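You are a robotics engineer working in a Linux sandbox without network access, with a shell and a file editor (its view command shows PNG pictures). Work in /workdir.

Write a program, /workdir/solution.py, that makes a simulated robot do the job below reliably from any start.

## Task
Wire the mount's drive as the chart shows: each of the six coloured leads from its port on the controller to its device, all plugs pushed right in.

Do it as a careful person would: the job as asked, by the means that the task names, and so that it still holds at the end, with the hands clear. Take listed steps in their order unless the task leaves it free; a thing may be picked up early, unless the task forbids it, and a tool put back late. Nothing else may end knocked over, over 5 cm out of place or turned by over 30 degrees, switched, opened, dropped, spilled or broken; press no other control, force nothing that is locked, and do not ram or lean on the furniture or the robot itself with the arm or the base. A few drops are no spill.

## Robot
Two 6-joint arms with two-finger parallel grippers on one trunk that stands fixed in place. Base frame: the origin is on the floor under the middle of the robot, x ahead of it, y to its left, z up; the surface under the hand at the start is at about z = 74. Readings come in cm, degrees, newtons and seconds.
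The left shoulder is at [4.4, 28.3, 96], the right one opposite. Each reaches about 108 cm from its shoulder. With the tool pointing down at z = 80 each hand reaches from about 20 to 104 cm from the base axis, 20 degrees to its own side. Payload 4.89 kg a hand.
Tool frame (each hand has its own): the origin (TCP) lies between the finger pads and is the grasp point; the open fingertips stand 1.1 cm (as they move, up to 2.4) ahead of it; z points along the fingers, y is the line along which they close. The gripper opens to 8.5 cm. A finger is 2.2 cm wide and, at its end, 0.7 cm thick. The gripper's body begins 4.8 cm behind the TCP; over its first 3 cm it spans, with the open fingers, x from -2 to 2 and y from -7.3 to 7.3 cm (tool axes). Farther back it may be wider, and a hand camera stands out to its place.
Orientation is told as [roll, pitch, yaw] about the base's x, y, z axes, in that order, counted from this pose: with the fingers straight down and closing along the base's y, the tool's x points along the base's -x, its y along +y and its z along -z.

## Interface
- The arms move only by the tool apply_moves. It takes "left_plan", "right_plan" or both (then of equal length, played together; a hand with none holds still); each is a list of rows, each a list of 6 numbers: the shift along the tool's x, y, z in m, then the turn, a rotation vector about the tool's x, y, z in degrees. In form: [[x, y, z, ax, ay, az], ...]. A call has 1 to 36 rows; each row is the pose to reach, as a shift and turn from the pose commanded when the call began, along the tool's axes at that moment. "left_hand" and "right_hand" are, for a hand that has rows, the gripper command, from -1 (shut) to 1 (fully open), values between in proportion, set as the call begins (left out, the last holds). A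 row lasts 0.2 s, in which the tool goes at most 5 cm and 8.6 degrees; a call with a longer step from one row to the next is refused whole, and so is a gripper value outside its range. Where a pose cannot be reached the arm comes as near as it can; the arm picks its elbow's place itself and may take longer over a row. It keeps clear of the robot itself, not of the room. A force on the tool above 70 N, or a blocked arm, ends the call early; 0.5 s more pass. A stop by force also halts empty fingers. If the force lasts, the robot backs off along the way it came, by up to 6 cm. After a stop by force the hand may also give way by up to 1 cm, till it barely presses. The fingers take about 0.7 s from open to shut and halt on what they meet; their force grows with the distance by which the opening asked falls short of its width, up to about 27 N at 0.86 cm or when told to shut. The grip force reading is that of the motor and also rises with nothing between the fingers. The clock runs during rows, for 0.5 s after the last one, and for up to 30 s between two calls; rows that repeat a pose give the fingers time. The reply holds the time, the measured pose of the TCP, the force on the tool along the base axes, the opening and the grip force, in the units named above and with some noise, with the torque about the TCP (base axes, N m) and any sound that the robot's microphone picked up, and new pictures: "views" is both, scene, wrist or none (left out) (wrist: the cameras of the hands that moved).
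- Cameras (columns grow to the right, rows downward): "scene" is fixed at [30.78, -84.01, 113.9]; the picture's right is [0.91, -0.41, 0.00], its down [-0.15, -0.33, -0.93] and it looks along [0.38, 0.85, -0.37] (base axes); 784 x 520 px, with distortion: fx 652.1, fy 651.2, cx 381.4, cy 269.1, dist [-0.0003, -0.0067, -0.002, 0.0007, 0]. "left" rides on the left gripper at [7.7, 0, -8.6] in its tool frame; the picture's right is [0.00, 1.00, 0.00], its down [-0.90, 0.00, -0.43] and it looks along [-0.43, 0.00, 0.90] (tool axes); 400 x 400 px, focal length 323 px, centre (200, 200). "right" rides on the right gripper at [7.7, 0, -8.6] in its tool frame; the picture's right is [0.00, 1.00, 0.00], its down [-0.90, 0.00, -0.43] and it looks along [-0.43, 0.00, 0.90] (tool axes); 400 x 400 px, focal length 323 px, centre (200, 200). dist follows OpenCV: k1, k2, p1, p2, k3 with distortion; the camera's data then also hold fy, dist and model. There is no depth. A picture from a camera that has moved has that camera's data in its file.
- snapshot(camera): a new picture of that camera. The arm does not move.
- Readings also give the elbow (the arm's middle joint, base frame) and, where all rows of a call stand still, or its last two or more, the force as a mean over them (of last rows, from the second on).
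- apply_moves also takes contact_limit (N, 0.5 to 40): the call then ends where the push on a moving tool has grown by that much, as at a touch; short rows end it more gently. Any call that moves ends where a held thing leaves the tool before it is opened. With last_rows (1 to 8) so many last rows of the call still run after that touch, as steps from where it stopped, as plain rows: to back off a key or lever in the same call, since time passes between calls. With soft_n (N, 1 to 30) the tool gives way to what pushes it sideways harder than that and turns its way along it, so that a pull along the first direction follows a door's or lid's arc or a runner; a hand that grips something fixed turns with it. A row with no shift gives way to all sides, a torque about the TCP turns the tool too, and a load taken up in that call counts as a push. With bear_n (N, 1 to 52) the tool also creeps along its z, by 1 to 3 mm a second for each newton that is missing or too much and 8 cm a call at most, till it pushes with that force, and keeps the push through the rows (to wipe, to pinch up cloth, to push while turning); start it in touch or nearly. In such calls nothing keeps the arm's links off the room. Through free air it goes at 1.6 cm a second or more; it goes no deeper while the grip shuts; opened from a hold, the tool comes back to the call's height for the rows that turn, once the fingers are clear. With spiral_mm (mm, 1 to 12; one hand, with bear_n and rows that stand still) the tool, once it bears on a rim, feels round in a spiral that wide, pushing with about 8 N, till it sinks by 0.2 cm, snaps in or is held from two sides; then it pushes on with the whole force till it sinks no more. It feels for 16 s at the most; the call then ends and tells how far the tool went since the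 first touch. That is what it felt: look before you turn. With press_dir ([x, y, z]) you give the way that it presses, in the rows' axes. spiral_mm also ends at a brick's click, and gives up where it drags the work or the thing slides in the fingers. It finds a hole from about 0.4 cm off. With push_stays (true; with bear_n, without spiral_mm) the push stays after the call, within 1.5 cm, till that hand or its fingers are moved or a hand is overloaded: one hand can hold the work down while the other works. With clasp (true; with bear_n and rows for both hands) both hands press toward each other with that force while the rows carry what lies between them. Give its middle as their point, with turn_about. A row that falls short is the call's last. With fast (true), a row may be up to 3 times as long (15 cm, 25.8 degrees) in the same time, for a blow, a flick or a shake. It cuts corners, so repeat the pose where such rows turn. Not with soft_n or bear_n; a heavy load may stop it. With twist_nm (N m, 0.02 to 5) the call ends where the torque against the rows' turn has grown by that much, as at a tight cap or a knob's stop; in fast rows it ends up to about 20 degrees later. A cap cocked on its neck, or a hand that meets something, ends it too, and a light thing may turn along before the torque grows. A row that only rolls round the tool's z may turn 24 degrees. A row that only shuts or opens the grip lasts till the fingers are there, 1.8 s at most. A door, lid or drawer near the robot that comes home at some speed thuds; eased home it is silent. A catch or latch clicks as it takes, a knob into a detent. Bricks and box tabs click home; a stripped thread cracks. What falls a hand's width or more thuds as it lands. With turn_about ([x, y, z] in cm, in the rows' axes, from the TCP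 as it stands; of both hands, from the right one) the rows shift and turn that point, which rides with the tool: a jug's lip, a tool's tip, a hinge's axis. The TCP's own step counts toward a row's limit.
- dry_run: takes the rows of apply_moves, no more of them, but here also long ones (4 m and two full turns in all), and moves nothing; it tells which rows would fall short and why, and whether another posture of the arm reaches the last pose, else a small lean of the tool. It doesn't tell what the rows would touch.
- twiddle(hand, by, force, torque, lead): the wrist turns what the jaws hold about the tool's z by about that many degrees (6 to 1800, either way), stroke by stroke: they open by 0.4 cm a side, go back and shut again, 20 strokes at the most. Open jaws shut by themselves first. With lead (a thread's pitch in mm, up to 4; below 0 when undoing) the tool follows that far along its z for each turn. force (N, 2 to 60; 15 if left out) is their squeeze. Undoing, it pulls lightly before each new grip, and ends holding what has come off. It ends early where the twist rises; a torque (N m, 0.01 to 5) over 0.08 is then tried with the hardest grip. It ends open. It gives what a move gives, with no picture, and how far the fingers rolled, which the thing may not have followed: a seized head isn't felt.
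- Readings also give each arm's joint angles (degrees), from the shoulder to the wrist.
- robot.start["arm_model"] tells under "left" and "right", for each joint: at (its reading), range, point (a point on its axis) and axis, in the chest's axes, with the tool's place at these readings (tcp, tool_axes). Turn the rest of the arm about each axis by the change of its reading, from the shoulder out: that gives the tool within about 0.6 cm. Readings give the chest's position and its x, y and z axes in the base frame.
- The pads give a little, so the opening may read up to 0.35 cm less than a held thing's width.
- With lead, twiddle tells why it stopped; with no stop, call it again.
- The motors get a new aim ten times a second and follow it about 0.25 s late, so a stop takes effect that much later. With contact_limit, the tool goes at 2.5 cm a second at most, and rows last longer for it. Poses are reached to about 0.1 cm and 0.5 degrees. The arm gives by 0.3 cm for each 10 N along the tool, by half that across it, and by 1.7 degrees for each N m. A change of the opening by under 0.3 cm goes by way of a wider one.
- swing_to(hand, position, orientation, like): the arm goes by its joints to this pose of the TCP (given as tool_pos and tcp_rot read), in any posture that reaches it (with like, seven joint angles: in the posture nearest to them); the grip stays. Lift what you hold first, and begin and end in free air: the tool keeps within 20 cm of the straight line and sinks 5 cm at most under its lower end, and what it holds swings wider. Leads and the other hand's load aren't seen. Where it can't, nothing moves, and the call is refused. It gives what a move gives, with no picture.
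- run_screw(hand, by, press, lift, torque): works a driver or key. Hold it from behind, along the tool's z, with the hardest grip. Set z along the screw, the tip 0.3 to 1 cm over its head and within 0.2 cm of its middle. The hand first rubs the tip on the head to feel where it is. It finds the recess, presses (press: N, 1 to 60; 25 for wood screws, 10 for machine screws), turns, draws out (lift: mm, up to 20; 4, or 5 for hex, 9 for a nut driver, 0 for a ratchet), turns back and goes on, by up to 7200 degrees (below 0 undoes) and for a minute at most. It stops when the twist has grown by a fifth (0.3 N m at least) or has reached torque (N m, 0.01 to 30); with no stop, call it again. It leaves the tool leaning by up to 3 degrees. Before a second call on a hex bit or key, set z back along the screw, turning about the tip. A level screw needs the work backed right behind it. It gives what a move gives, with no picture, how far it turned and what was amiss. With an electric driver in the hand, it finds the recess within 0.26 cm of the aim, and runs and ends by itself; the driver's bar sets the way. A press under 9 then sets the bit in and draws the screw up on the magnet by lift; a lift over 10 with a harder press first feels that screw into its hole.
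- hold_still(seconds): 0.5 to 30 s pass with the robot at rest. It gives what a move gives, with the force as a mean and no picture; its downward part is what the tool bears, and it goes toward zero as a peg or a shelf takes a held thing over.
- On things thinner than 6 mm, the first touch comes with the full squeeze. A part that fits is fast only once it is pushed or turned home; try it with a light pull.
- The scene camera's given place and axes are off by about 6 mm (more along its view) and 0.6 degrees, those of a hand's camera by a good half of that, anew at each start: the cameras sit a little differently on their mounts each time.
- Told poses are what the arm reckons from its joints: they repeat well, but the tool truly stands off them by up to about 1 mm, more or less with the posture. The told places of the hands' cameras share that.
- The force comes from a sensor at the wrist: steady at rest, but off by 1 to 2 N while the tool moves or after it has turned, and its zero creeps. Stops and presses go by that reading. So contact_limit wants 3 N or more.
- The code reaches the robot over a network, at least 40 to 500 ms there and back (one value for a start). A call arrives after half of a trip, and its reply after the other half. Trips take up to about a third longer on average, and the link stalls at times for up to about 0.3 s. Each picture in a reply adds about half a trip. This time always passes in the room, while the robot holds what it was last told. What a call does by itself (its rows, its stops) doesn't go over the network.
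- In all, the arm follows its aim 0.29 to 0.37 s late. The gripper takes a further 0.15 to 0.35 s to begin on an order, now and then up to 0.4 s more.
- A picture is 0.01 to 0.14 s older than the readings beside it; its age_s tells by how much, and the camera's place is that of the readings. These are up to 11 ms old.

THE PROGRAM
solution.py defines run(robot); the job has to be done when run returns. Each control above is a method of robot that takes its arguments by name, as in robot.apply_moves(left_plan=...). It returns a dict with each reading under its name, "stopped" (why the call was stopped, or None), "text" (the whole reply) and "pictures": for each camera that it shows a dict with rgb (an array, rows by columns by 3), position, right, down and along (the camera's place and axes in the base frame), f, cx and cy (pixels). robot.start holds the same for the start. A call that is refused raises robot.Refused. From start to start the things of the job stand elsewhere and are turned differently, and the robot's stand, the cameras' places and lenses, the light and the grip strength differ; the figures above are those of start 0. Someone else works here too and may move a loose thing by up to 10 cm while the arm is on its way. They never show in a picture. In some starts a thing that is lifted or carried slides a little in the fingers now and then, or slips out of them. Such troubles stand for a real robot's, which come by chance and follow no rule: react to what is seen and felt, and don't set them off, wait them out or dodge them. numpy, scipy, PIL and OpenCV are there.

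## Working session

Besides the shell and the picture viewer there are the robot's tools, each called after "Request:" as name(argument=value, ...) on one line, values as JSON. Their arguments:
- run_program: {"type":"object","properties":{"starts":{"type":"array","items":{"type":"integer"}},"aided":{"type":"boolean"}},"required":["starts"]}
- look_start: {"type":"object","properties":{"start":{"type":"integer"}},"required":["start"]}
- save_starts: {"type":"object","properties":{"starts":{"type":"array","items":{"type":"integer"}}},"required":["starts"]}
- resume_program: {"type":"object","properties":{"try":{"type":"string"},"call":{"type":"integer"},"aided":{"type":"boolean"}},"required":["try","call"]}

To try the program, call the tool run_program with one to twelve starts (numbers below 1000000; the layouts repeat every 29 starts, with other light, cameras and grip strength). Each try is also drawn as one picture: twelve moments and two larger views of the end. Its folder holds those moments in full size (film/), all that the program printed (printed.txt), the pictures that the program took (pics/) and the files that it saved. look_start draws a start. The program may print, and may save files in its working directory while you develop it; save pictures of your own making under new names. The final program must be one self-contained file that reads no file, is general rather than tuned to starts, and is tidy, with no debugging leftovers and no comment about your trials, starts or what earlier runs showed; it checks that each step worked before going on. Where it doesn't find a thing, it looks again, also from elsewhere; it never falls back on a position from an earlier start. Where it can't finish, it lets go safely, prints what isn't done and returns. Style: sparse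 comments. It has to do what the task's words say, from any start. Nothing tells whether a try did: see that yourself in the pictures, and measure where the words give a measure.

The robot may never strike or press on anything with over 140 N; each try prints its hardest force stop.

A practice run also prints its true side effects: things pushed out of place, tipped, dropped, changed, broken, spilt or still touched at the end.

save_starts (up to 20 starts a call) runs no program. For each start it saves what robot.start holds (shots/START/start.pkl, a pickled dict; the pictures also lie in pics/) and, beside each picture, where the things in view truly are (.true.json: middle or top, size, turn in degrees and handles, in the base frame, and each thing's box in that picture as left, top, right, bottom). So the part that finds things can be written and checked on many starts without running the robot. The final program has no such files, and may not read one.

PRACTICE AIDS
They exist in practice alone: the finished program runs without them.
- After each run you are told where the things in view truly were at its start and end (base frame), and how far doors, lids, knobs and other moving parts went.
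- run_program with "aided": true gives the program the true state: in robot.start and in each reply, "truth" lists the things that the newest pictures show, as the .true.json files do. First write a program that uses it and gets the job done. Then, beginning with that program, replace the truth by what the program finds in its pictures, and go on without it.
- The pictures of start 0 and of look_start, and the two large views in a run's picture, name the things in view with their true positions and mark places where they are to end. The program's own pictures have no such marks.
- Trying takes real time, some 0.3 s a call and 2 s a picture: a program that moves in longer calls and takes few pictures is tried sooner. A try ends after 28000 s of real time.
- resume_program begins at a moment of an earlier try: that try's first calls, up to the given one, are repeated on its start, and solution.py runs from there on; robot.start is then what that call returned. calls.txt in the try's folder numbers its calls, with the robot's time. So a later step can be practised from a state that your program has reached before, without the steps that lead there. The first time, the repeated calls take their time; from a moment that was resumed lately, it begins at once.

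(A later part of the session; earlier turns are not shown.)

```bash
cd /workdir && cat build.sh && wc -l src/*.py && cat src/a_head.py src/b_view.py
```

```text
cd /workdir; cat src/[a-z]_*.py > solution.py; python3 -c "import solution"
  145 src/a_head.py
  253 src/b_view.py
  213 src/c_leads.py
   70 src/d_arms.py
  480 src/e_job.py
   38 src/z_dev.py
 1199 total
"""Wires the mount drive: six leads, each from its port on the controller to its device.

Lengths are in cm, angles in degrees. The rail's frame has its origin on the table under the
middle of the controller's front, x into the sockets and y to the left. A plug's frame has its
origin in the middle of its body, x toward its tip and y across its width.
"""
import itertools
from collections import Counter, namedtuple
from functools import cached_property, lru_cache

import cv2
import numpy as np
from scipy import ndimage
from scipy.optimize import least_squares
from scipy.spatial import KDTree
from scipy.spatial.transform import Rotation

HANDS = ("left", "right")
SIDE = {"left": 1, "right": -1}
TABLE = 74.0

# The chart. sockets: y of the port and of the device on the rail; tip: length of the plug's metal;
# rim: the socket rim's radius, or its half width and half height.
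Lead = namedtuple("Lead", "sockets tip rim names")
LEADS = {
    "red": Lead((8.5, 32.5), 1.0, (0.36,), ("POWER", "BATTERY")),
    "yellow": Lead((5.1, 24.0), 1.3, (0.69, 0.49), ("ALT", "ALT MOTOR")),
    "blue": Lead((1.7, 16.5), 1.3, (0.69, 0.49), ("AZ", "AZ MOTOR")),
    "green": Lead((-1.7, -16.5), 1.4, (0.27,), ("FOCUS", "FOCUS MOTOR")),
    "white": Lead((-5.1, -24.0), 0.9, (0.72, 0.32), ("PAD", "PAD")),
    "purple": Lead((-8.5, -32.5), 1.4, (0.27,), ("CAM", "CAM")),
}
COLOURS = list(LEADS)
SOCKETS = {y: colour for colour, lead in LEADS.items() for y in lead.sockets}
SOCKET_Z = 3.4
BOARD_Z = 1.4
BOXES = ((32.5, 7.4), (24, 4.9), (16.5, 4.9), (0, 21.2), (-16.5, 4.5), (-24, 5.4), (-32.5, 6.0))
BODY = np.array([1.4, 0.8, 0.7])
SLEEVE_END = 2.4
CABLE_LENGTH = 38

# log(R/G) and log(B/G) of each lead, counted from those of the table's wood.
TINTS = np.array([(0.85, 0.17), (0.0, -0.9), (-0.58, 0.85), (-0.66, -0.18), (-0.18, 0.18), (0.33, 1.15)])

DOWN = np.diag([-1.0, 1.0, -1.0])
UP = np.array([0.0, 0.0, 1.0])


class Trouble(Exception):
    """A step did not work."""


# ---------------------------------------------------------------- geometry

def euler(roll=0.0, pitch=0.0, yaw=0.0):
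    return Rotation.from_euler("xyz", [roll, pitch, yaw], degrees=True).as_matrix()


def turn(vector):
    return cv2.Rodrigues(np.radians(np.asarray(vector, float)))[0]


def turn_vector(matrix):
    return Rotation.from_matrix(matrix).as_rotvec(degrees=True)


def norm(v):
    return np.linalg.norm(v, axis=-1)


def unit(v):
    return v / np.maximum(norm(v), 1e-9)[..., None]


def heading(v):
    return np.degrees(np.arctan2(v[1], v[0]))


def corners(xs, ys, zs):
    return np.array(list(itertools.product(xs, ys, zs)), float)


class Pose:
    def __init__(self, p, R=np.eye(3)):
        self.p, self.R = np.array(p, float), np.array(R, float)

    def __matmul__(self, other):
        return Pose(self.out(other.p), self.R @ other.R)

    def inverse(self):
        return Pose(-self.p @ self.R, self.R.T)

    def out(self, points):
        return np.asarray(points, float) @ self.R.T + self.p

    def into(self, points):
        return (np.asarray(points, float) - self.p) @ self.R

    def shifted(self, by):
        return Pose(self.p + by, self.R)


CAMERA_LEAN = 25.47
NOMINAL_MOUNT = Pose([7.7, 0, -8.6], euler(0, -CAMERA_LEAN, 0) @ euler(0, 0, 90))


def fingertip(opening):
    """How far the fingertips stand ahead of the TCP; they swing on a 5.75 cm link."""
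    return np.sqrt(5.75 ** 2 - (opening / 2 - 0.55) ** 2) - 3.3


def finger_parts(opening):
    """The corners of the convex parts of both fingers: pad, back and linkage (tool frame)."""
    y, z = opening / 2, fingertip(opening)
    parts = (corners((-1.1, 1.1), (y, y + 0.8), (z - 3.8, z)),
             corners((-0.8, 0.8), (y + 0.1, y + 1.5), (z - 3.8, z - 0.3)),
             np.vstack([corners((-2, 2), (y + 0.1, y + 3.3), (z - 3.8,)), corners((-2, 2), (0.7, 7.0), (-8,))]))
    return [part * [1, side, 1] for part in parts for side in (1, -1)]


@lru_cache
def gripper_points(opening):
    """Points spread over the fingers, the gripper's body and its camera (tool frame)."""
    parts = finger_parts(opening) + [corners((-4, 10), (-4, 4), (-6.5, -14))]
    return np.vstack([np.linspace(a, b, 6) for part in parts for a, b in itertools.combinations(part, 2)])


def reach_left(hand, tool):
    """How much farther than to this pose the arm could stretch."""
    x, y, z = tool.out([0, 0, -24.2]) - [6, 42 * SIDE[hand], 96]
    return 91.5 - np.sqrt(max(x ** 2 + y ** 2 - 13.4 ** 2, 0) + z ** 2)


def wrist_turn(hand, tool):
    """The angle of the arm's last joint at a pose that points down."""
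    arm = tool.out([0, 0, -24.2])[:2] - [6, 42 * SIDE[hand]]
    return heading(-tool.R[:, 0]) - heading(arm) - SIDE[hand] * np.degrees(13.4 / norm(arm))


def aim(target, distance, tilt, yaw=0.0, roll=0.0):
    """The tool pose whose camera looks at target, tilt away from straight down."""
    R = euler(0, CAMERA_LEAN - tilt, yaw) @ DOWN @ NOMINAL_MOUNT.R @ euler(0, 0, roll)
    return Pose(target - distance * R[:, 2], R) @ NOMINAL_MOUNT.inverse()


# ---------------------------------------------------------------- pictures

class View:
    """One picture of a hand camera."""

    def __init__(self, reading, hand, mount):
        picture = reading["pictures"][hand]
        axes = Rotation.from_matrix(np.array([picture[k] for k in ("right", "down", "along")]).T)
        self.tool = Pose(reading[hand + "_tool_pos"], axes.as_matrix() @ NOMINAL_MOUNT.R.T)
        self.hand, self.mount = hand, mount
        self.camera = self.tool @ mount
        self.opening = reading[hand + "_opening"]
        self.rgb = np.ascontiguousarray(picture["rgb"], np.uint8)
        self.shape = self.rgb.shape[:2]
        self.f = picture["f"]
        self.middle = np.array([picture["cx"], picture["cy"]]) - 0.5

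    def project(self, points, camera=None):
        q = (camera or self.camera).into(points)
        return q[..., :2] / np.maximum(q[..., 2:], 0.5) * self.f + self.middle

    def rays(self, pixels):
        q = (pixels - self.middle) / self.f
        return np.concatenate([q, np.ones_like(q[..., :1])], -1)

    def sample(self, image, points, outside=0.0):
        q = self.project(points).astype(np.float32)
        return cv2.remap(image, q, None, cv2.INTER_LINEAR, borderValue=(outside,) * 4)

    def before(self, rail):
        """The free pixels that have the table or the board behind them, not the boxes."""
        normal = np.cross(*self.camera.into(rail.out([[0, y, BOARD_Z + 0.2] for y in (-1, 1)])))
        v, u = np.ogrid[:self.shape[0], :self.shape[1]]
        return self.clear & ((u - self.middle[0]) * normal[0] + (v - self.middle[1]) * normal[1] < -self.f * normal[2])

    def shows(self, colour, points):
        """How much of a lead's colour shows at each point; nan where the point is out of sight."""
        points = np.reshape(points, (1, -1, 3))
        return self.sample(np.where(self.clear, self.colours[colour] / np.float32(255), np.nan), points, np.nan)[0]

    @cached_property
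    def clear(self):
        """The pixels that the gripper leaves free."""
        mask = np.ones(self.shape, np.uint8)
        for part in finger_parts(self.opening):
            outline = cv2.convexHull((self.project(part, self.mount) * 8).astype(np.int32))
            cv2.fillConvexPoly(mask, outline, 0, shift=3)
        mask[int(0.94 * len(mask)):] = 0
        return mask > 0

    def logs(self):
        """Log colours, counted from those of the wood."""
        logs = np.log(cv2.GaussianBlur(self.rgb.astype(np.float32), (0, 0), 0.8) + 8)
        r, b = logs[..., 0] - logs[..., 1], logs[..., 2] - logs[..., 1]
        wood = self.clear & (abs(r - 0.2) < 0.17) & (abs(b + 0.38) < 0.2) & (logs[..., 1] > 3.9)
        if wood.sum() < 500:
            wood = self.clear
        return logs - np.float32([np.median(r[wood]), 0, np.median(b[wood])]) - np.median(logs[wood, 1])

    @cached_property
    def colours(self):
        """For each lead, how much of each pixel is of its colour (0 to 255), and under "any",
        whether the pixel's tint differs from the wood's at all."""
        logs = self.logs()
        tint = logs[..., ::2] - logs[..., 1:2]
        share = tint @ np.float32(TINTS.T / norm(TINTS) ** 2)
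        aside = abs(tint @ np.float32(unit(TINTS)[:, ::-1] * [1, -1]).T)
        slack = share * np.float32(0.3 * norm(TINTS)) + 0.08
        masks = np.clip(share, 0, 1) * np.clip((slack - aside) / 0.08, 0, 1)
        white = COLOURS.index("white")
        masks[..., white] = 0
        tinted = cv2.dilate(masks.max(-1), np.ones((3, 3)))
        # White differs little from wood and from the grey boxes in tint, so it must also be
        # narrow and brighter than what lies round it.
        size = int(np.clip(2.8 * self.f / (self.camera.p[2] - TABLE - 1), 25, 75))
        bright = cv2.morphologyEx(logs[..., 1:].mean(-1), cv2.MORPH_TOPHAT, np.ones((size, size)))
        masks[..., white] = (np.clip(-tint[..., 0] / 0.24 + tint[..., 1] / 1.2, 0, 1)
                             * np.clip((0.74 - tinted) / 0.22, 0, 1)
                             * np.clip(bright / 0.35, 0, 1) * np.clip((logs[..., 2] + 0.2) / 0.3, 0, 1))
        masks = np.dstack([(masks - 0.25) / 0.5, (norm(tint) - T0) / T1])
        return dict(zip(COLOURS + ["any"], cv2.split(np.uint8(255 * np.clip(masks, 0, 1)))))
T0, T1 = 0.1, 0.15


# ---------------------------------------------------------------- camera mounts

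def peak(values, k):
    """Where a parabola through the samples round index k has its top."""
    a, b, c = values[k - 1:k + 2]
    return k + np.clip((a - c) / (2 * (a - 2 * b + c) - 1e-9), -1, 1)


def pad_edges(views):
    """Points on the pads' outline (tool frame), where they show, the edges' normals there, and
    the camera's place that follows from them."""
    view = views[0]
    y, z = view.opening / 2 + 0.01, fingertip(view.opening)
    edges = [([-1.07, y, z - d], [0, 0, 1], [-1, 0, 0]) for d in np.linspace(0.6, 3.2, 14)]
    edges += [([d, y, z], [1, 0, 0], [0, 0, 1]) for d in np.linspace(-0.6, 0.6, 8)]
    edges += [([0.945, y + d, z - 0.14], [0, 1, 0], [1, 0, 1]) for d in np.linspace(0.15, 0.5, 6)]
    points, along, outward = np.concatenate([edges, np.array(edges) * [1, -1, 1]]).transpose(1, 0, 2)
    image = np.mean([v.rgb[..., 0] for v in views], 0)

    def shown(p, where=points):
        return view.project(where, Pose(p, NOMINAL_MOUNT.R))

    place = NOMINAL_MOUNT.p
    for reach in (26, 8, 3):
        pixels = shown(place)
        normals = unit((shown(place, points + 0.01 * along) - pixels)[:, ::-1] * [1, -1])
        normals *= np.sign((normals * (shown(place, points + 0.01 * outward) - pixels)).sum(1))[:, None]
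        steps = np.arange(-reach - 3, reach + 3.1, 0.25)
        lines = pixels[:, None] + steps[:, None] * normals[:, None]
        profiles = ndimage.map_coordinates(image, [lines[..., 1], lines[..., 0]], order=1, mode="nearest")
        slopes = ndimage.gaussian_filter1d(profiles, 4, order=1)
        offsets = np.array([steps[0] + 0.25 * peak(s, 12 + s[12:-12].argmax()) for s in slopes])
        found = pixels + normals * offsets[:, None]
        place = least_squares(lambda p: ((shown(p) - found) * normals).sum(1), place,
                              loss="soft_l1", f_scale=0.3).x
    return points, found, normals, place


def feature_matches(views):
    """Matched features over all pairs of views: the views' indices and the rays in each."""
    features = []
    for view in views:
        grey = (255 * (cv2.cvtColor(view.rgb, cv2.COLOR_RGB2GRAY) / 255) ** 0.6).astype(np.uint8)
        free = cv2.erode(view.clear.astype(np.uint8), np.ones((31, 31)))
        keys, looks = cv2.SIFT_create(600, 3, 0.02, 10, 1.6, True).detectAndCompute(grey, free)
        if len(keys) < 10:
            raise Trouble("too little to see for calibrating a camera")
        small = np.array([k.size < 14 for k in keys])
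        features.append((view.rays(np.array([k.pt for k in keys])[small]), unit(np.sqrt(looks[small]))))
    matches = []
    for i, j in itertools.combinations(range(len(views)), 2):
        likeness = features[i][1] @ features[j][1].T
        a, b = np.arange(len(likeness)), likeness.argmax(1)
        good = (likeness.argmax(0)[b] == a) & (likeness[a, b] > 0.94)
        matches.append((np.full(good.sum(), i), np.full(good.sum(), j),
                        features[i][0][a[good]], features[j][0][b[good]]))
    return [np.concatenate(part) for part in zip(*matches)]


def fit_mount(views):
    """The camera's true pose on the hand: the pads give its place, the room its turn."""
    points, found, normals, place = pad_edges(views)
    first, second, rays_a, rays_b = feature_matches(views)

    def mount(x):
        return Pose(x[:3], NOMINAL_MOUNT.R @ turn(x[3:]))

    def pad_errors(x):
        return ((views[0].project(points, mount(x)) - found) * normals).sum(1)

    def match_errors(x):
        cameras = [v.tool @ mount(x) for v in views]
        p, R = np.array([c.p for c in cameras]), np.array([c.R for c in cameras])
        a, b = np.einsum("nij,nj->ni", R[first], rays_a), np.einsum("nij,nj->ni", R[second], rays_b)
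        na, nb = np.cross(p[second] - p[first], a), np.cross(p[second] - p[first], b)
        return views[0].f * (na * b).sum(1) / (np.hypot(norm(na), norm(nb)) + 1e-9)

    x = np.r_[place, 0, 0, 0]
    for gate, scale in ((8, 2), (3, 0.7), (1.5, 0.4)):
        keep = abs(match_errors(x)) < gate
        x = least_squares(lambda x: np.r_[match_errors(x)[keep], np.tile(pad_errors(x), 6)], x,
                          loss="cauchy", f_scale=scale).x
    debug("mount", views[0].hand, x, keep.sum(), np.median(abs(match_errors(x)[keep])), np.median(abs(pad_errors(x))))
    if keep.sum() < 150 or np.median(abs(pad_errors(x))) > 1:
        raise Trouble(f"the {views[0].hand} camera could not be calibrated")
    return mount(x)


# ---------------------------------------------------------------- the rail and its sockets

def grid(xs, ys, zs):
    return np.stack(np.meshgrid(xs, ys, zs, indexing="ij"), -1).squeeze()


def find_rail(views):
    """The rail's rough pose, from the row of dark boxes on the light board, and the match's quality."""
    step = 0.25
    xs, ys = np.arange(55, 110, step), np.arange(-70, 60, step)
    us, vs = np.arange(-1.5 + step / 2, 1.5, step), np.arange(-38, 38.1, step)
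    boxes = np.any([abs(vs - y) < width / 2 for y, width in BOXES], 0)
    pattern = np.where(us[:, None] < 0, 0.5, np.where(boxes, -1.0, 1.0)).astype(np.float32)
    images = [np.where(v.clear, np.clip(v.logs()[..., 0], -1.2, -0.1), -9).astype(np.float32) for v in views]
    best = (-1.0, None)
    for yaw in np.arange(-16, 16.1, 1.0):
        frame = Pose([0, 0, TABLE], euler(yaw=yaw))
        points = frame.out(grid(xs, ys, BOARD_Z))
        plan = np.max([v.sample(image, points, -9) for v, image in zip(views, images)], 0)
        plan[plan < -1.3] = -0.4
        plan[::2, ::2] += 0.1
        match = cv2.matchTemplate(plan, pattern, cv2.TM_CCOEFF_NORMED)
        i, j = np.unravel_index(match.argmax(), match.shape)
        if match[i, j] > best[0]:
            best = (match[i, j], frame @ Pose([xs[i] - us[0], ys[j] - vs[0], 0]))
    return best[1], best[0]


def find_rim(view, rail, y, rim, reach):
    """The pixel at the middle of a socket's bright rim, if that shows near where rail puts it."""
    step = 0.03

    def patch(margin):
        ny, nz = int((rim[0] + margin) / step), int((rim[-1] + margin) / step)
        return grid(0, np.arange(-ny, ny + 1) * step, np.arange(-nz, nz + 1) * step)

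    def ridges(image):
        return cv2.GaussianBlur(image, (0, 0), 1.2) - cv2.GaussianBlur(image, (0, 0), 4)

    if abs(view.project(rail.out([0, y, SOCKET_Z])) - view.middle).max() > view.middle[0]:
        return None
    points = rail.out(patch(0.35 + reach) + [0, y, SOCKET_Z])
    if view.sample(view.clear.astype(np.float32), points).min() < 1:
        return None
    q = patch(0.35)[..., 1:]
    off_rim = norm(q) - rim[0] if len(rim) == 1 else (abs(q) - rim).max(-1)
    pattern = ridges(np.exp(-0.5 * (off_rim / 0.06) ** 2).astype(np.float32))
    image = ridges(view.sample(np.log(view.rgb.mean(-1, dtype=np.float32) + 20), points))
    match = cv2.matchTemplate(image, pattern, cv2.TM_CCOEFF_NORMED)
    i, j = np.unravel_index(match[1:-1, 1:-1].argmax(), np.array(match.shape) - 2)
    if match[i + 1, j + 1] < max(0.55, match.max()):
        return None
    dy, dz = (np.array([peak(match[:, j + 1], i + 1), peak(match[i + 1], j + 1)])
              - (np.array(match.shape) - 1) / 2) * step
    return view.project(rail.out([0, y + dy, SOCKET_Z + dz]))


def fit_rail(views, rough):
    """The rail's pose that puts the sockets where their rims show."""
    def pose(x):
        return Pose(rough.p + x[:3], rough.R @ euler(x[3], 0, x[4]))

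    def rims(x, reach):
        found = [(v, y, find_rim(v, pose(x), y, LEADS[colour].rim, reach)) for v in views for y, colour in SOCKETS.items()]
        return [rim for rim in found if rim[2] is not None]

    def errors(x):
        at = pose(x)
        return np.concatenate([v.project(at.out([0, y, SOCKET_Z])) - pixel for v, y, pixel in seen] + [0.1 * x])

    x = np.zeros(5)
    seen = max((rims(np.array([dx, 0, 0, 0, 0]), 0.8) for dx in (0, -0.8, 0.8, -1.6, 1.6)), key=len)
    for reach in (0.5, 0.2, 0.2):
        x = least_squares(errors, x, loss="soft_l1", f_scale=0.3).x
        seen = rims(x, reach)
    debug("rail", views[0].hand, pose(x).p, turn_vector(pose(x).R), x[:3], len(seen), np.median(abs(errors(x))), abs(errors(x)).max())
    if len(seen) < 9 or len({y for _, y, _ in seen}) < 5 or np.median(abs(errors(x))) > 0.7:
        raise Trouble("the sockets were not found")
    return pose(x)
```

```bash
cd /workdir && cat src/c_leads.py src/d_arms.py src/z_dev.py
```

```text
# ---------------------------------------------------------------- leads and plugs

ROUNDING = 0.24
Plug = namedtuple("Plug", "colour pose")


class Scene:
    """The leads within a box on the rail's frame, carved from several views.

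    For each colour: points on its cable and plugs, a plan of how surely it lies at each place,
    and the rough poses of what look like its plugs, the likeliest first.
    """

    def __init__(self, views, rail, low, high, step):
        self.views, self.rail, self.low, self.step = views, rail, np.array(low[:2]), step
        xs, ys = np.arange(low[0], min(high[0], -0.2), step), np.arange(low[1], high[1], step)
        zs = np.arange(-0.3, 6.3, 0.25)
        cells = rail.out(grid(xs, ys, 0))
        self.points, self.plans, self.plugs = {}, {}, {}
        for colour, solid in zip(COLOURS, self.carve(xs, ys, zs)):
            self.plans[colour] = solid.max(0)
            filled = self.plans[colour] > 0.45
            labels, _ = ndimage.label(filled, np.ones((3, 3)))
            filled &= np.bincount(labels.ravel())[labels] * step ** 2 > 0.25
            weights = solid[:, filled] ** 3
            self.points[colour] = cells[filled] + np.outer(zs @ weights / weights.sum(0), UP)
            layers = np.array([cv2.GaussianBlur(layer, (0, 0), 0.5 / step)[filled] for layer in solid])
            bulk = ndimage.gaussian_filter1d(layers, 2, 0, mode="constant")
            places = cells[filled] + np.outer(np.maximum(zs[bulk.argmax(0)], BODY[2]), UP)
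            bulk, found = bulk.max(0), []
            while len(found) < 4 and (bulk > 0.38).any():
                pose, score = self.match_plug(colour, places[bulk.argmax()])
                found.append((score * bulk.max(), pose))
                bulk[(abs(pose.into(places)[:, :2] + [0.3, 0]) < [2.8, 1.3]).all(1)] = 0
            found.sort(key=lambda f: -f[0])
            self.found = getattr(self, "found", []) + [(colour,) + f for f in found]  # DEV
            self.plugs[colour] = [Plug(colour, pose) for score, pose in found if score > 0.2]

    def carve(self, xs, ys, zs):
        """For each colour in turn, how well the views agree that it fills each cell."""
        shape = (len(zs), len(xs), len(ys))
        sums, hull = np.zeros((2, *shape, 4), np.uint16), np.full(shape, 255, np.uint8)
        for view in self.views:
            valid = view.before(self.rail)
            masks = [view.colours[colour] * valid for colour in COLOURS]
            anything = cv2.dilate(np.where(valid, np.max(list(view.colours.values()), 0), 255), np.ones((3, 3)))
            first, second = cv2.merge(masks[:4]), cv2.merge(masks[4:] + [np.uint8(255 * valid), anything])
            lens = np.array([[view.f, 0, view.middle[0]], [0, view.f, view.middle[1]], [0, 0, 1]])
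            frame = view.camera.inverse() @ self.rail
            a, b = np.searchsorted(ys, frame.inverse().p[1] + [-25, 25])
            for k, z in enumerate(zs if b > a else []):
                plane = lens @ np.c_[frame.R[:, 1::-1] * self.step, frame.out([xs[0], ys[a], z])]
                warp = dict(M=plane, dsize=(b - a, len(xs)), flags=cv2.INTER_LINEAR | cv2.WARP_INVERSE_MAP)
                rest = cv2.warpPerspective(second, borderValue=(0, 0, 0, 255), **warp)
                sums[0, k, :, a:b] += cv2.warpPerspective(first, **warp)
                sums[1, k, :, a:b] += rest
                hull[k, :, a:b] = np.minimum(hull[k, :, a:b], rest[..., 3])
        seen = sums[1, ..., 2].astype(np.float32)
        weight = np.where(seen > 500, np.minimum(hull / np.float32(160), 1) / (seen + 60), 0)
        for n in range(len(COLOURS)):
            yield sums[n // 4, ..., n % 4] * weight

    def match_plug(self, colour, near):
        """The level pose near a point that looks most like a plug with its cable, and how much."""
        body, tail = corners((-1, 0, 1), (-0.5, 0, 0.5), (0,)), corners((-2, -2.5, -3, -3.5), (0,), (0,))
        beside = np.vstack([corners((-1, 0, 1), (-1.4, 1.4), (0,)), corners((-2.8,), (-0.8, 0.8), (0,)),
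                            corners((2.6,), (-0.5, 0.5), (0,)), corners((3, 3.5), (0,), (0,))])
        steps = np.arange(-45, 46) / 10
        shares = np.array([view.shows(colour, near + grid(steps, steps, 0)) for view in self.views])
        mean = np.nansum(shares, 0) / np.maximum(np.isfinite(shares).sum(0), 1)
        least = np.nan_to_num(np.fmin.reduce(shares))
        turns = np.array([euler(yaw=yaw) for yaw in range(0, 360, 6)])
        shifts = corners(*[np.arange(-0.6, 0.7, 0.2)] * 2, (0,))
        probes = (np.vstack([body, tail, beside]) @ turns.transpose(0, 2, 1))[:, None] + shifts[:, None]
        probes = np.rint(10 * probes[..., :2] + 45).astype(int) @ [len(steps), 1]
        body, tail, beside = np.split(probes, [len(body), len(body) + len(tail)], -1)
        scores = (mean[body].mean(-1) * (0.4 + 0.6 * mean[tail].mean(-1))
                  - 0.5 * least[beside].mean(-1) - 0.3 * mean[beside].mean(-1))
        a, b = divmod(scores.argmax(), len(shifts))
        return Pose(near + shifts[b], turns[a]), scores.max()

    def cable(self, plug):
        """Points 1 cm apart along a plug's cable: the smoothest course that keeps to its colour."""
        plan = np.minimum(self.plans[plug.colour], 0.8) ** 2 + 0.2 * np.max(list(self.plans.values()), 0) ** 2
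        plan = cv2.GaussianBlur(plan, (0, 0), 0.2 / self.step)
        start = self.rail.inverse() @ plug.pose
        paths = start.out([[[-SLEEVE_END, 0, 0]]])[..., :2]
        angles, scores = np.radians([heading(-start.R[:, 0])]), np.zeros(1)
        bends = np.radians(np.arange(-48, 49, 8))
        for _ in range(CABLE_LENGTH - 2):
            parents = np.repeat(np.arange(len(paths)), len(bends))
            angles, scores = (angles[:, None] + bends).ravel(), (scores[:, None] - 0.8 * bends ** 2).ravel()
            ends = paths[parents, -1] + np.c_[np.cos(angles), np.sin(angles)]
            fresh = (norm(paths[parents, :-1] - ends[:, None]) > 0.6).all(1)
            scores += fresh * ndimage.map_coordinates(plan, ((ends - self.low) / self.step).T, order=1)
            order = np.argsort(-scores)
            kinds = np.rint(np.c_[ends / 0.3, angles / 0.25]) @ [1e6, 1e3, 1]
            keep = order[np.sort(np.unique(kinds[order], return_index=True)[1])[:150]]
            paths = np.concatenate([paths[parents[keep]], ends[keep, None]], 1)
            angles, scores = angles[keep], scores[keep]
        path = self.rail.out(np.pad(paths[0], ((0, 0), (0, 1))))
        distance, nearest = KDTree(self.points[plug.colour][:, :2]).query(path[:, :2])
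        count = 1 + np.flatnonzero(distance < 0.5).max(initial=-1)
        return np.c_[path[:count, :2], ndimage.median_filter(self.points[plug.colour][nearest[:count], 2], 5)]

    def crowding(self, colour, pose, floor, width):
        """How much of the leads (cm2) lies higher than floor where the fingers would close on a
        plug or cable of this half width."""
        level, area = Pose(pose.p, euler(yaw=heading(pose.R[:, 0]))), 0.0
        for other, points in self.points.items():
            x, y, z = level.into(points[points[:, 2] > floor]).T
            inside = (np.clip((1.7 - abs(x + 0.15 + 0.2 * z)) / 0.4, 0, 1)
                      * np.clip((width + 1.8 - abs(y)) / 0.7, 0, 1))
            area += inside[(other != colour) | (abs(y) > width + 0.3 + 2 * self.step)].sum()
        return area * self.step ** 2

    def hindrance(self, colour, own, path):
        """How much a lead, whose cable is own, hinders lifting the cable path by its middle. It may
        lie near that middle, or on top; where its bend lies on top, it is likely to be carried off."""
        fine = np.linspace(path[:-1], path[1:], 4, endpoint=False).reshape(-1, 3)
        shares = np.array([view.shows(colour, fine) for view in self.views])
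        covered = (np.sum(shares > 0.7, 0) / np.maximum(np.isfinite(shares).sum(0), 1)) ** 2
        from_bend = KDTree(own).query(fine)[1] - CABLE_LENGTH / 2
        gap = norm(self.points[colour] - middle_of(path)).min()
        return covered @ (1 + 7 * np.exp(-(from_bend / 9) ** 2)) / max(covered.sum(), 0.8) + 2 * max(1.5 - gap, 0)

    def room(self, colour, places):
        """How far each place is from the other leads, seen from above."""
        others = np.vstack([points for other, points in self.points.items() if other != colour])
        return KDTree(others[:, :2]).query(np.asarray(places)[..., :2])[0]


def middle_of(path):
    return path[min(CABLE_LENGTH // 2, len(path) - 1)]


def bends_left(path):
    """Whether a cable runs round to the left, seen from above."""
    x, y, _ = (path - path[0]).T
    return x[:-1] @ y[1:] > y[:-1] @ x[1:]


def plug_outline(view, pose, colour):
    """Points on the outline of a plug's body and sleeve (plug's frame), their pixels and normals."""
    rounding = ROUNDING
    eye = pose.into(view.camera.p)
    inner = corners((-1, 1), (-1, 1), (-1, 1)) * (BODY - rounding)
    ring = inner[cv2.convexHull(view.project(pose.out(inner)).astype(np.float32), returnPoints=False).ravel()]
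    planes = unit(np.cross(np.roll(ring, -1, 0) - ring, ring - eye))
    knots = np.array([np.r_[ring[(k + end) % len(ring)], planes[k]] for k in range(len(ring)) for end in (0, 1)])
    knots = np.vstack([knots, knots[:1]])
    run = np.r_[0, np.cumsum(norm(np.cross(np.diff(knots[:, :3] + rounding * knots[:, 3:], axis=0), unit(eye))))]
    samples = np.array([np.interp(np.arange(0, run[-1], 0.07), run, column) for column in knots.T]).T
    outward = unit(samples[:, 3:])
    points = samples[:, :3] + rounding * outward
    across = unit(np.cross([1, 0, 0], eye))
    # The sleeve breaks the outline, and so does a white plug's tip, which is as pale as its body.
    broken = (outward[:, 0] < -0.05) & (abs(points @ across) < 0.48)
    broken |= (outward[:, 0] > 0.05) & (abs(points @ across) < 0.65) & (colour == "white")
    sleeve = np.array([[-x, 0, 0] + side * radius * across for side in (1, -1)
                       for x, radius in np.linspace((BODY[0], 0.46), (SLEEVE_END - 0.1, 0.34), 8)])
    sleeve = sleeve[((sleeve - eye) @ planes.T).max(1) > rounding + 0.08]
    points = np.vstack([points[~broken], sleeve])
    outward = np.vstack([outward[~broken], np.outer(np.sign(sleeve @ across), across)])
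    pixels = view.project(pose.out(points))
    return points, pixels, unit(view.project(pose.out(points + 0.01 * outward)) - pixels)


def plug_edges(view, colour, pose, reach):
    """Outline points, where an edge shows within reach of each, the normals and the edges' weights."""
    points, pixels, normals = plug_outline(view, pose, colour)
    scale = view.f / view.camera.into(pose.p)[2]
    steps = np.arange(-int(2 * reach * scale) - 8, int(2 * reach * scale) + 9) / 2
    lines = (pixels[:, None] + steps[:, None] * normals[:, None]).astype(np.float32)
    rgb, own, clear = (cv2.remap(image.astype(np.float32), lines, None, cv2.INTER_LINEAR)
                       for image in (view.rgb, view.colours[colour] / np.float32(255), view.clear))
    slope = norm(ndimage.gaussian_filter1d(rgb, 1.6, 1, order=1)) / (rgb.mean((1, 2))[:, None] + 20)
    ends = ndimage.uniform_filter1d(own, 5, 1)
    ends = np.clip(ends[:, 2:-10] - ends[:, 10:-2], 0, 1) * (clear[:, 6:-6] > 0.99)
    strength = np.sqrt(slope[:, 6:-6]) * ends
    best = 1 + strength[:, 1:-1].argmax(1)
    offsets = np.array([steps[6] + peak(s, k) / 2 for s, k in zip(strength, best)])
    weights = np.clip(ends[np.arange(len(best)), best] / 0.5, 0, 1)
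    shown = clear[:, len(steps) // 2] > 0.99
    return points[shown], (pixels + normals * offsets[:, None])[shown], normals[shown], weights[shown]


def fit_plug(views, colour, start, slack, reach=0.5):
    """The pose whose outline fits the views best, and the share of that outline that shows.
    slack: how far it is likely to lie from start, along and about the plug's axes."""
    def pose(x):
        return start @ Pose((x[:6] * slack)[:3], turn((x[:6] * slack)[3:]))

    def errors(x):
        at = pose(x)
        return 0.3 * x[6] + np.concatenate([((view.project(at.out(points)) - found) * normals).sum(1)
                                            for view, (points, found, normals, _) in zip(views, edges)])

    x = np.zeros(7)
    for reach, scale in ((reach, 3), (0.7 * reach, 2), (0.25, 1), (0.15, 0.7), (0.15, 0.7)):
        edges = [plug_edges(view, colour, pose(x), reach) for view in views]
        weights = np.concatenate([edge[3] for edge in edges])
        if weights.sum() < 5:
            return start, 0.0
        for _ in range(4):
            error = errors(x)
            slopes = np.array([errors(x + step) - error for step in 0.01 * np.eye(7)]) / 0.01
            pull = slopes * weights / (scale ** 2 + error ** 2) / 6
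            x -= np.linalg.solve(pull @ slopes.T + np.eye(7), pull @ error + x)
    fit_plug.x = x  # DEV
    return pose(x), float(np.mean(weights * (abs(errors(x)) < 1.3)))


# ---------------------------------------------------------------- the arms

class Arms:
    def __init__(self, robot):
        self.robot = robot
        self.now = robot.start
        self.mounts = {hand: NOMINAL_MOUNT for hand in HANDS}

    def pose(self, hand):
        return Pose(self.now[hand + "_tool_pos"], euler(*self.now[hand + "_tcp_rot"]) @ DOWN)

    def opening(self, hand):
        return self.now[hand + "_opening"]

    def force(self, hand):
        return np.array(self.now.get(hand + "_mean force", self.now[hand + "_contact_force"]))

    def play(self, plans, settle=0, opening=None, look=False, **options):
        """Plays rows for one hand or both; gives the views at the end if asked to look."""
        length = max(map(len, plans.values())) + settle
        for hand, rows in plans.items():
            options[hand + "_plan"] = rows + rows[-1:] * (length - len(rows))
            if opening is not None:
                options[hand + "_hand"] = float(np.clip(opening / 4.25 - 1, -1, 1))
        if look:
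            options["views"] = "wrist"
        self.now = self.robot.apply_moves(**options)
        return [View(self.now, hand, self.mounts[hand]) for hand in plans if look]

    def rows(self, hand, path, step):
        start = last = self.pose(hand)
        rows = []
        for goal in path:
            shift, spin = goal.p - last.p, turn_vector(last.R.T @ goal.R)
            count = int(max(norm(shift) / step, norm(spin) / 8)) + 1
            for share in np.arange(1, count + 1) / count:
                row = start.inverse() @ Pose(last.p + share * shift, last.R @ turn(share * spin))
                rows.append(np.r_[row.p / 100, turn_vector(row.R)].tolist())
            last = goal
        return rows

    def move(self, paths, step=4.5, settle=0, look=False, **options):
        """Takes each hand to a pose, or through a list of poses, in straight lines."""
        starts = {hand: self.pose(hand) for hand in paths}
        plans = {hand: self.rows(hand, path if isinstance(path, list) else [path], step)
                 for hand, path in paths.items()}
        if max(map(len, plans.values())) <= 32:
            return self.play(plans, max(settle, 2 * look), look=look, **options)
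        self.play({hand: rows[:30] for hand, rows in plans.items()}, **options)
        if self.now["stopped"]:
            return self.play({hand: [[0.0] * 6] for hand in plans}, 2, look=True) if look else []
        rest = {hand: [starts[hand] @ Pose(100 * np.array(row[:3]), turn(row[3:]))
                       for row in rows[min(30, len(rows) - 1):]] for hand, rows in plans.items()}
        return self.move(rest, step + 0.01, settle, look, **options)

    def place(self, hand, goal):
        """Takes the hand to a pose nearby, as exactly as it goes."""
        for _ in range(3):
            self.move({hand: goal}, step=0.5, settle=2)
            if norm(self.pose(hand).p - goal.p) < 0.06:
                return

    def nudge(self, hand, by=(0, 0, 0), step=0.2, settle=2, **options):
        """Shifts the hand's aim by a vector in the base frame."""
        shift = np.asarray(by, float) @ self.pose(hand).R
        count = int(norm(shift) / step) + 1
        rows = [np.r_[shift * k / count / 100, 0, 0, 0].tolist() for k in range(1, count + 1)]
        return self.play({hand: rows}, settle, **options)




import pickle, sys, time, traceback, resource
np.set_printoptions(precision=2, suppress=True, linewidth=250, legacy="1.25")
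cv2.setNumThreads(1)
_N = [-1]
def debug(*a):
    s = " ".join(f"{x:.3f}" if isinstance(x, (float, np.floating)) else str(x) for x in a)
    if _N[0] >= 0:
        with open("log.txt", "a") as f: f.write(f"[{_N[0]}] " + s + "\n")
    else: print(s)
def _keep(tag, r, k):
    q = dict(r); q["pictures"] = {c: dict(p, rgb=cv2.imencode(".png", p["rgb"])[1]) for c, p in r.get("pictures", {}).items()}
    q["args"] = k; q["wall"] = time.time()
    _N[0] += 1
    with open("log.pkl", "ab") as f: pickle.dump([(tag, q)], f)
class _Rec:
    def __init__(s, r):
        s.r, s.start, s.Refused = r, r.start, r.Refused
        _keep("start", r.start, {})
    def __getattr__(s, name):
        def f(**k):
            tag = "/".join([q.name for q in traceback.extract_stack()[:-1] if q.name not in ("play", "move", "nudge")][-2:])
            r = getattr(s.r, name)(**k)
            _keep(tag, r, k)
            if r.get("stopped") or r.get("heard") not in (None, "snap") or "out of reach" in r["text"]:
                debug("   !", tag, str(r.get("stopped")).split(";")[0].replace("the force on the tool changed by as much as was asked", "FORCE"), r.get("heard"), [l[:100] for l in r["text"].split("\n") if "out of reach" in l])
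            return r
        return f
_run = run
def run(robot):
    t0, c0 = time.time(), time.process_time()
    try:
        _run(_Rec(robot))
    except Exception:
        debug(traceback.format_exc()); print(traceback.format_exc()[-200:])
    finally:
        debug("real", time.time() - t0, "cpu", time.process_time() - c0, "MB", resource.getrusage(0).ru_maxrss // 1000)
```

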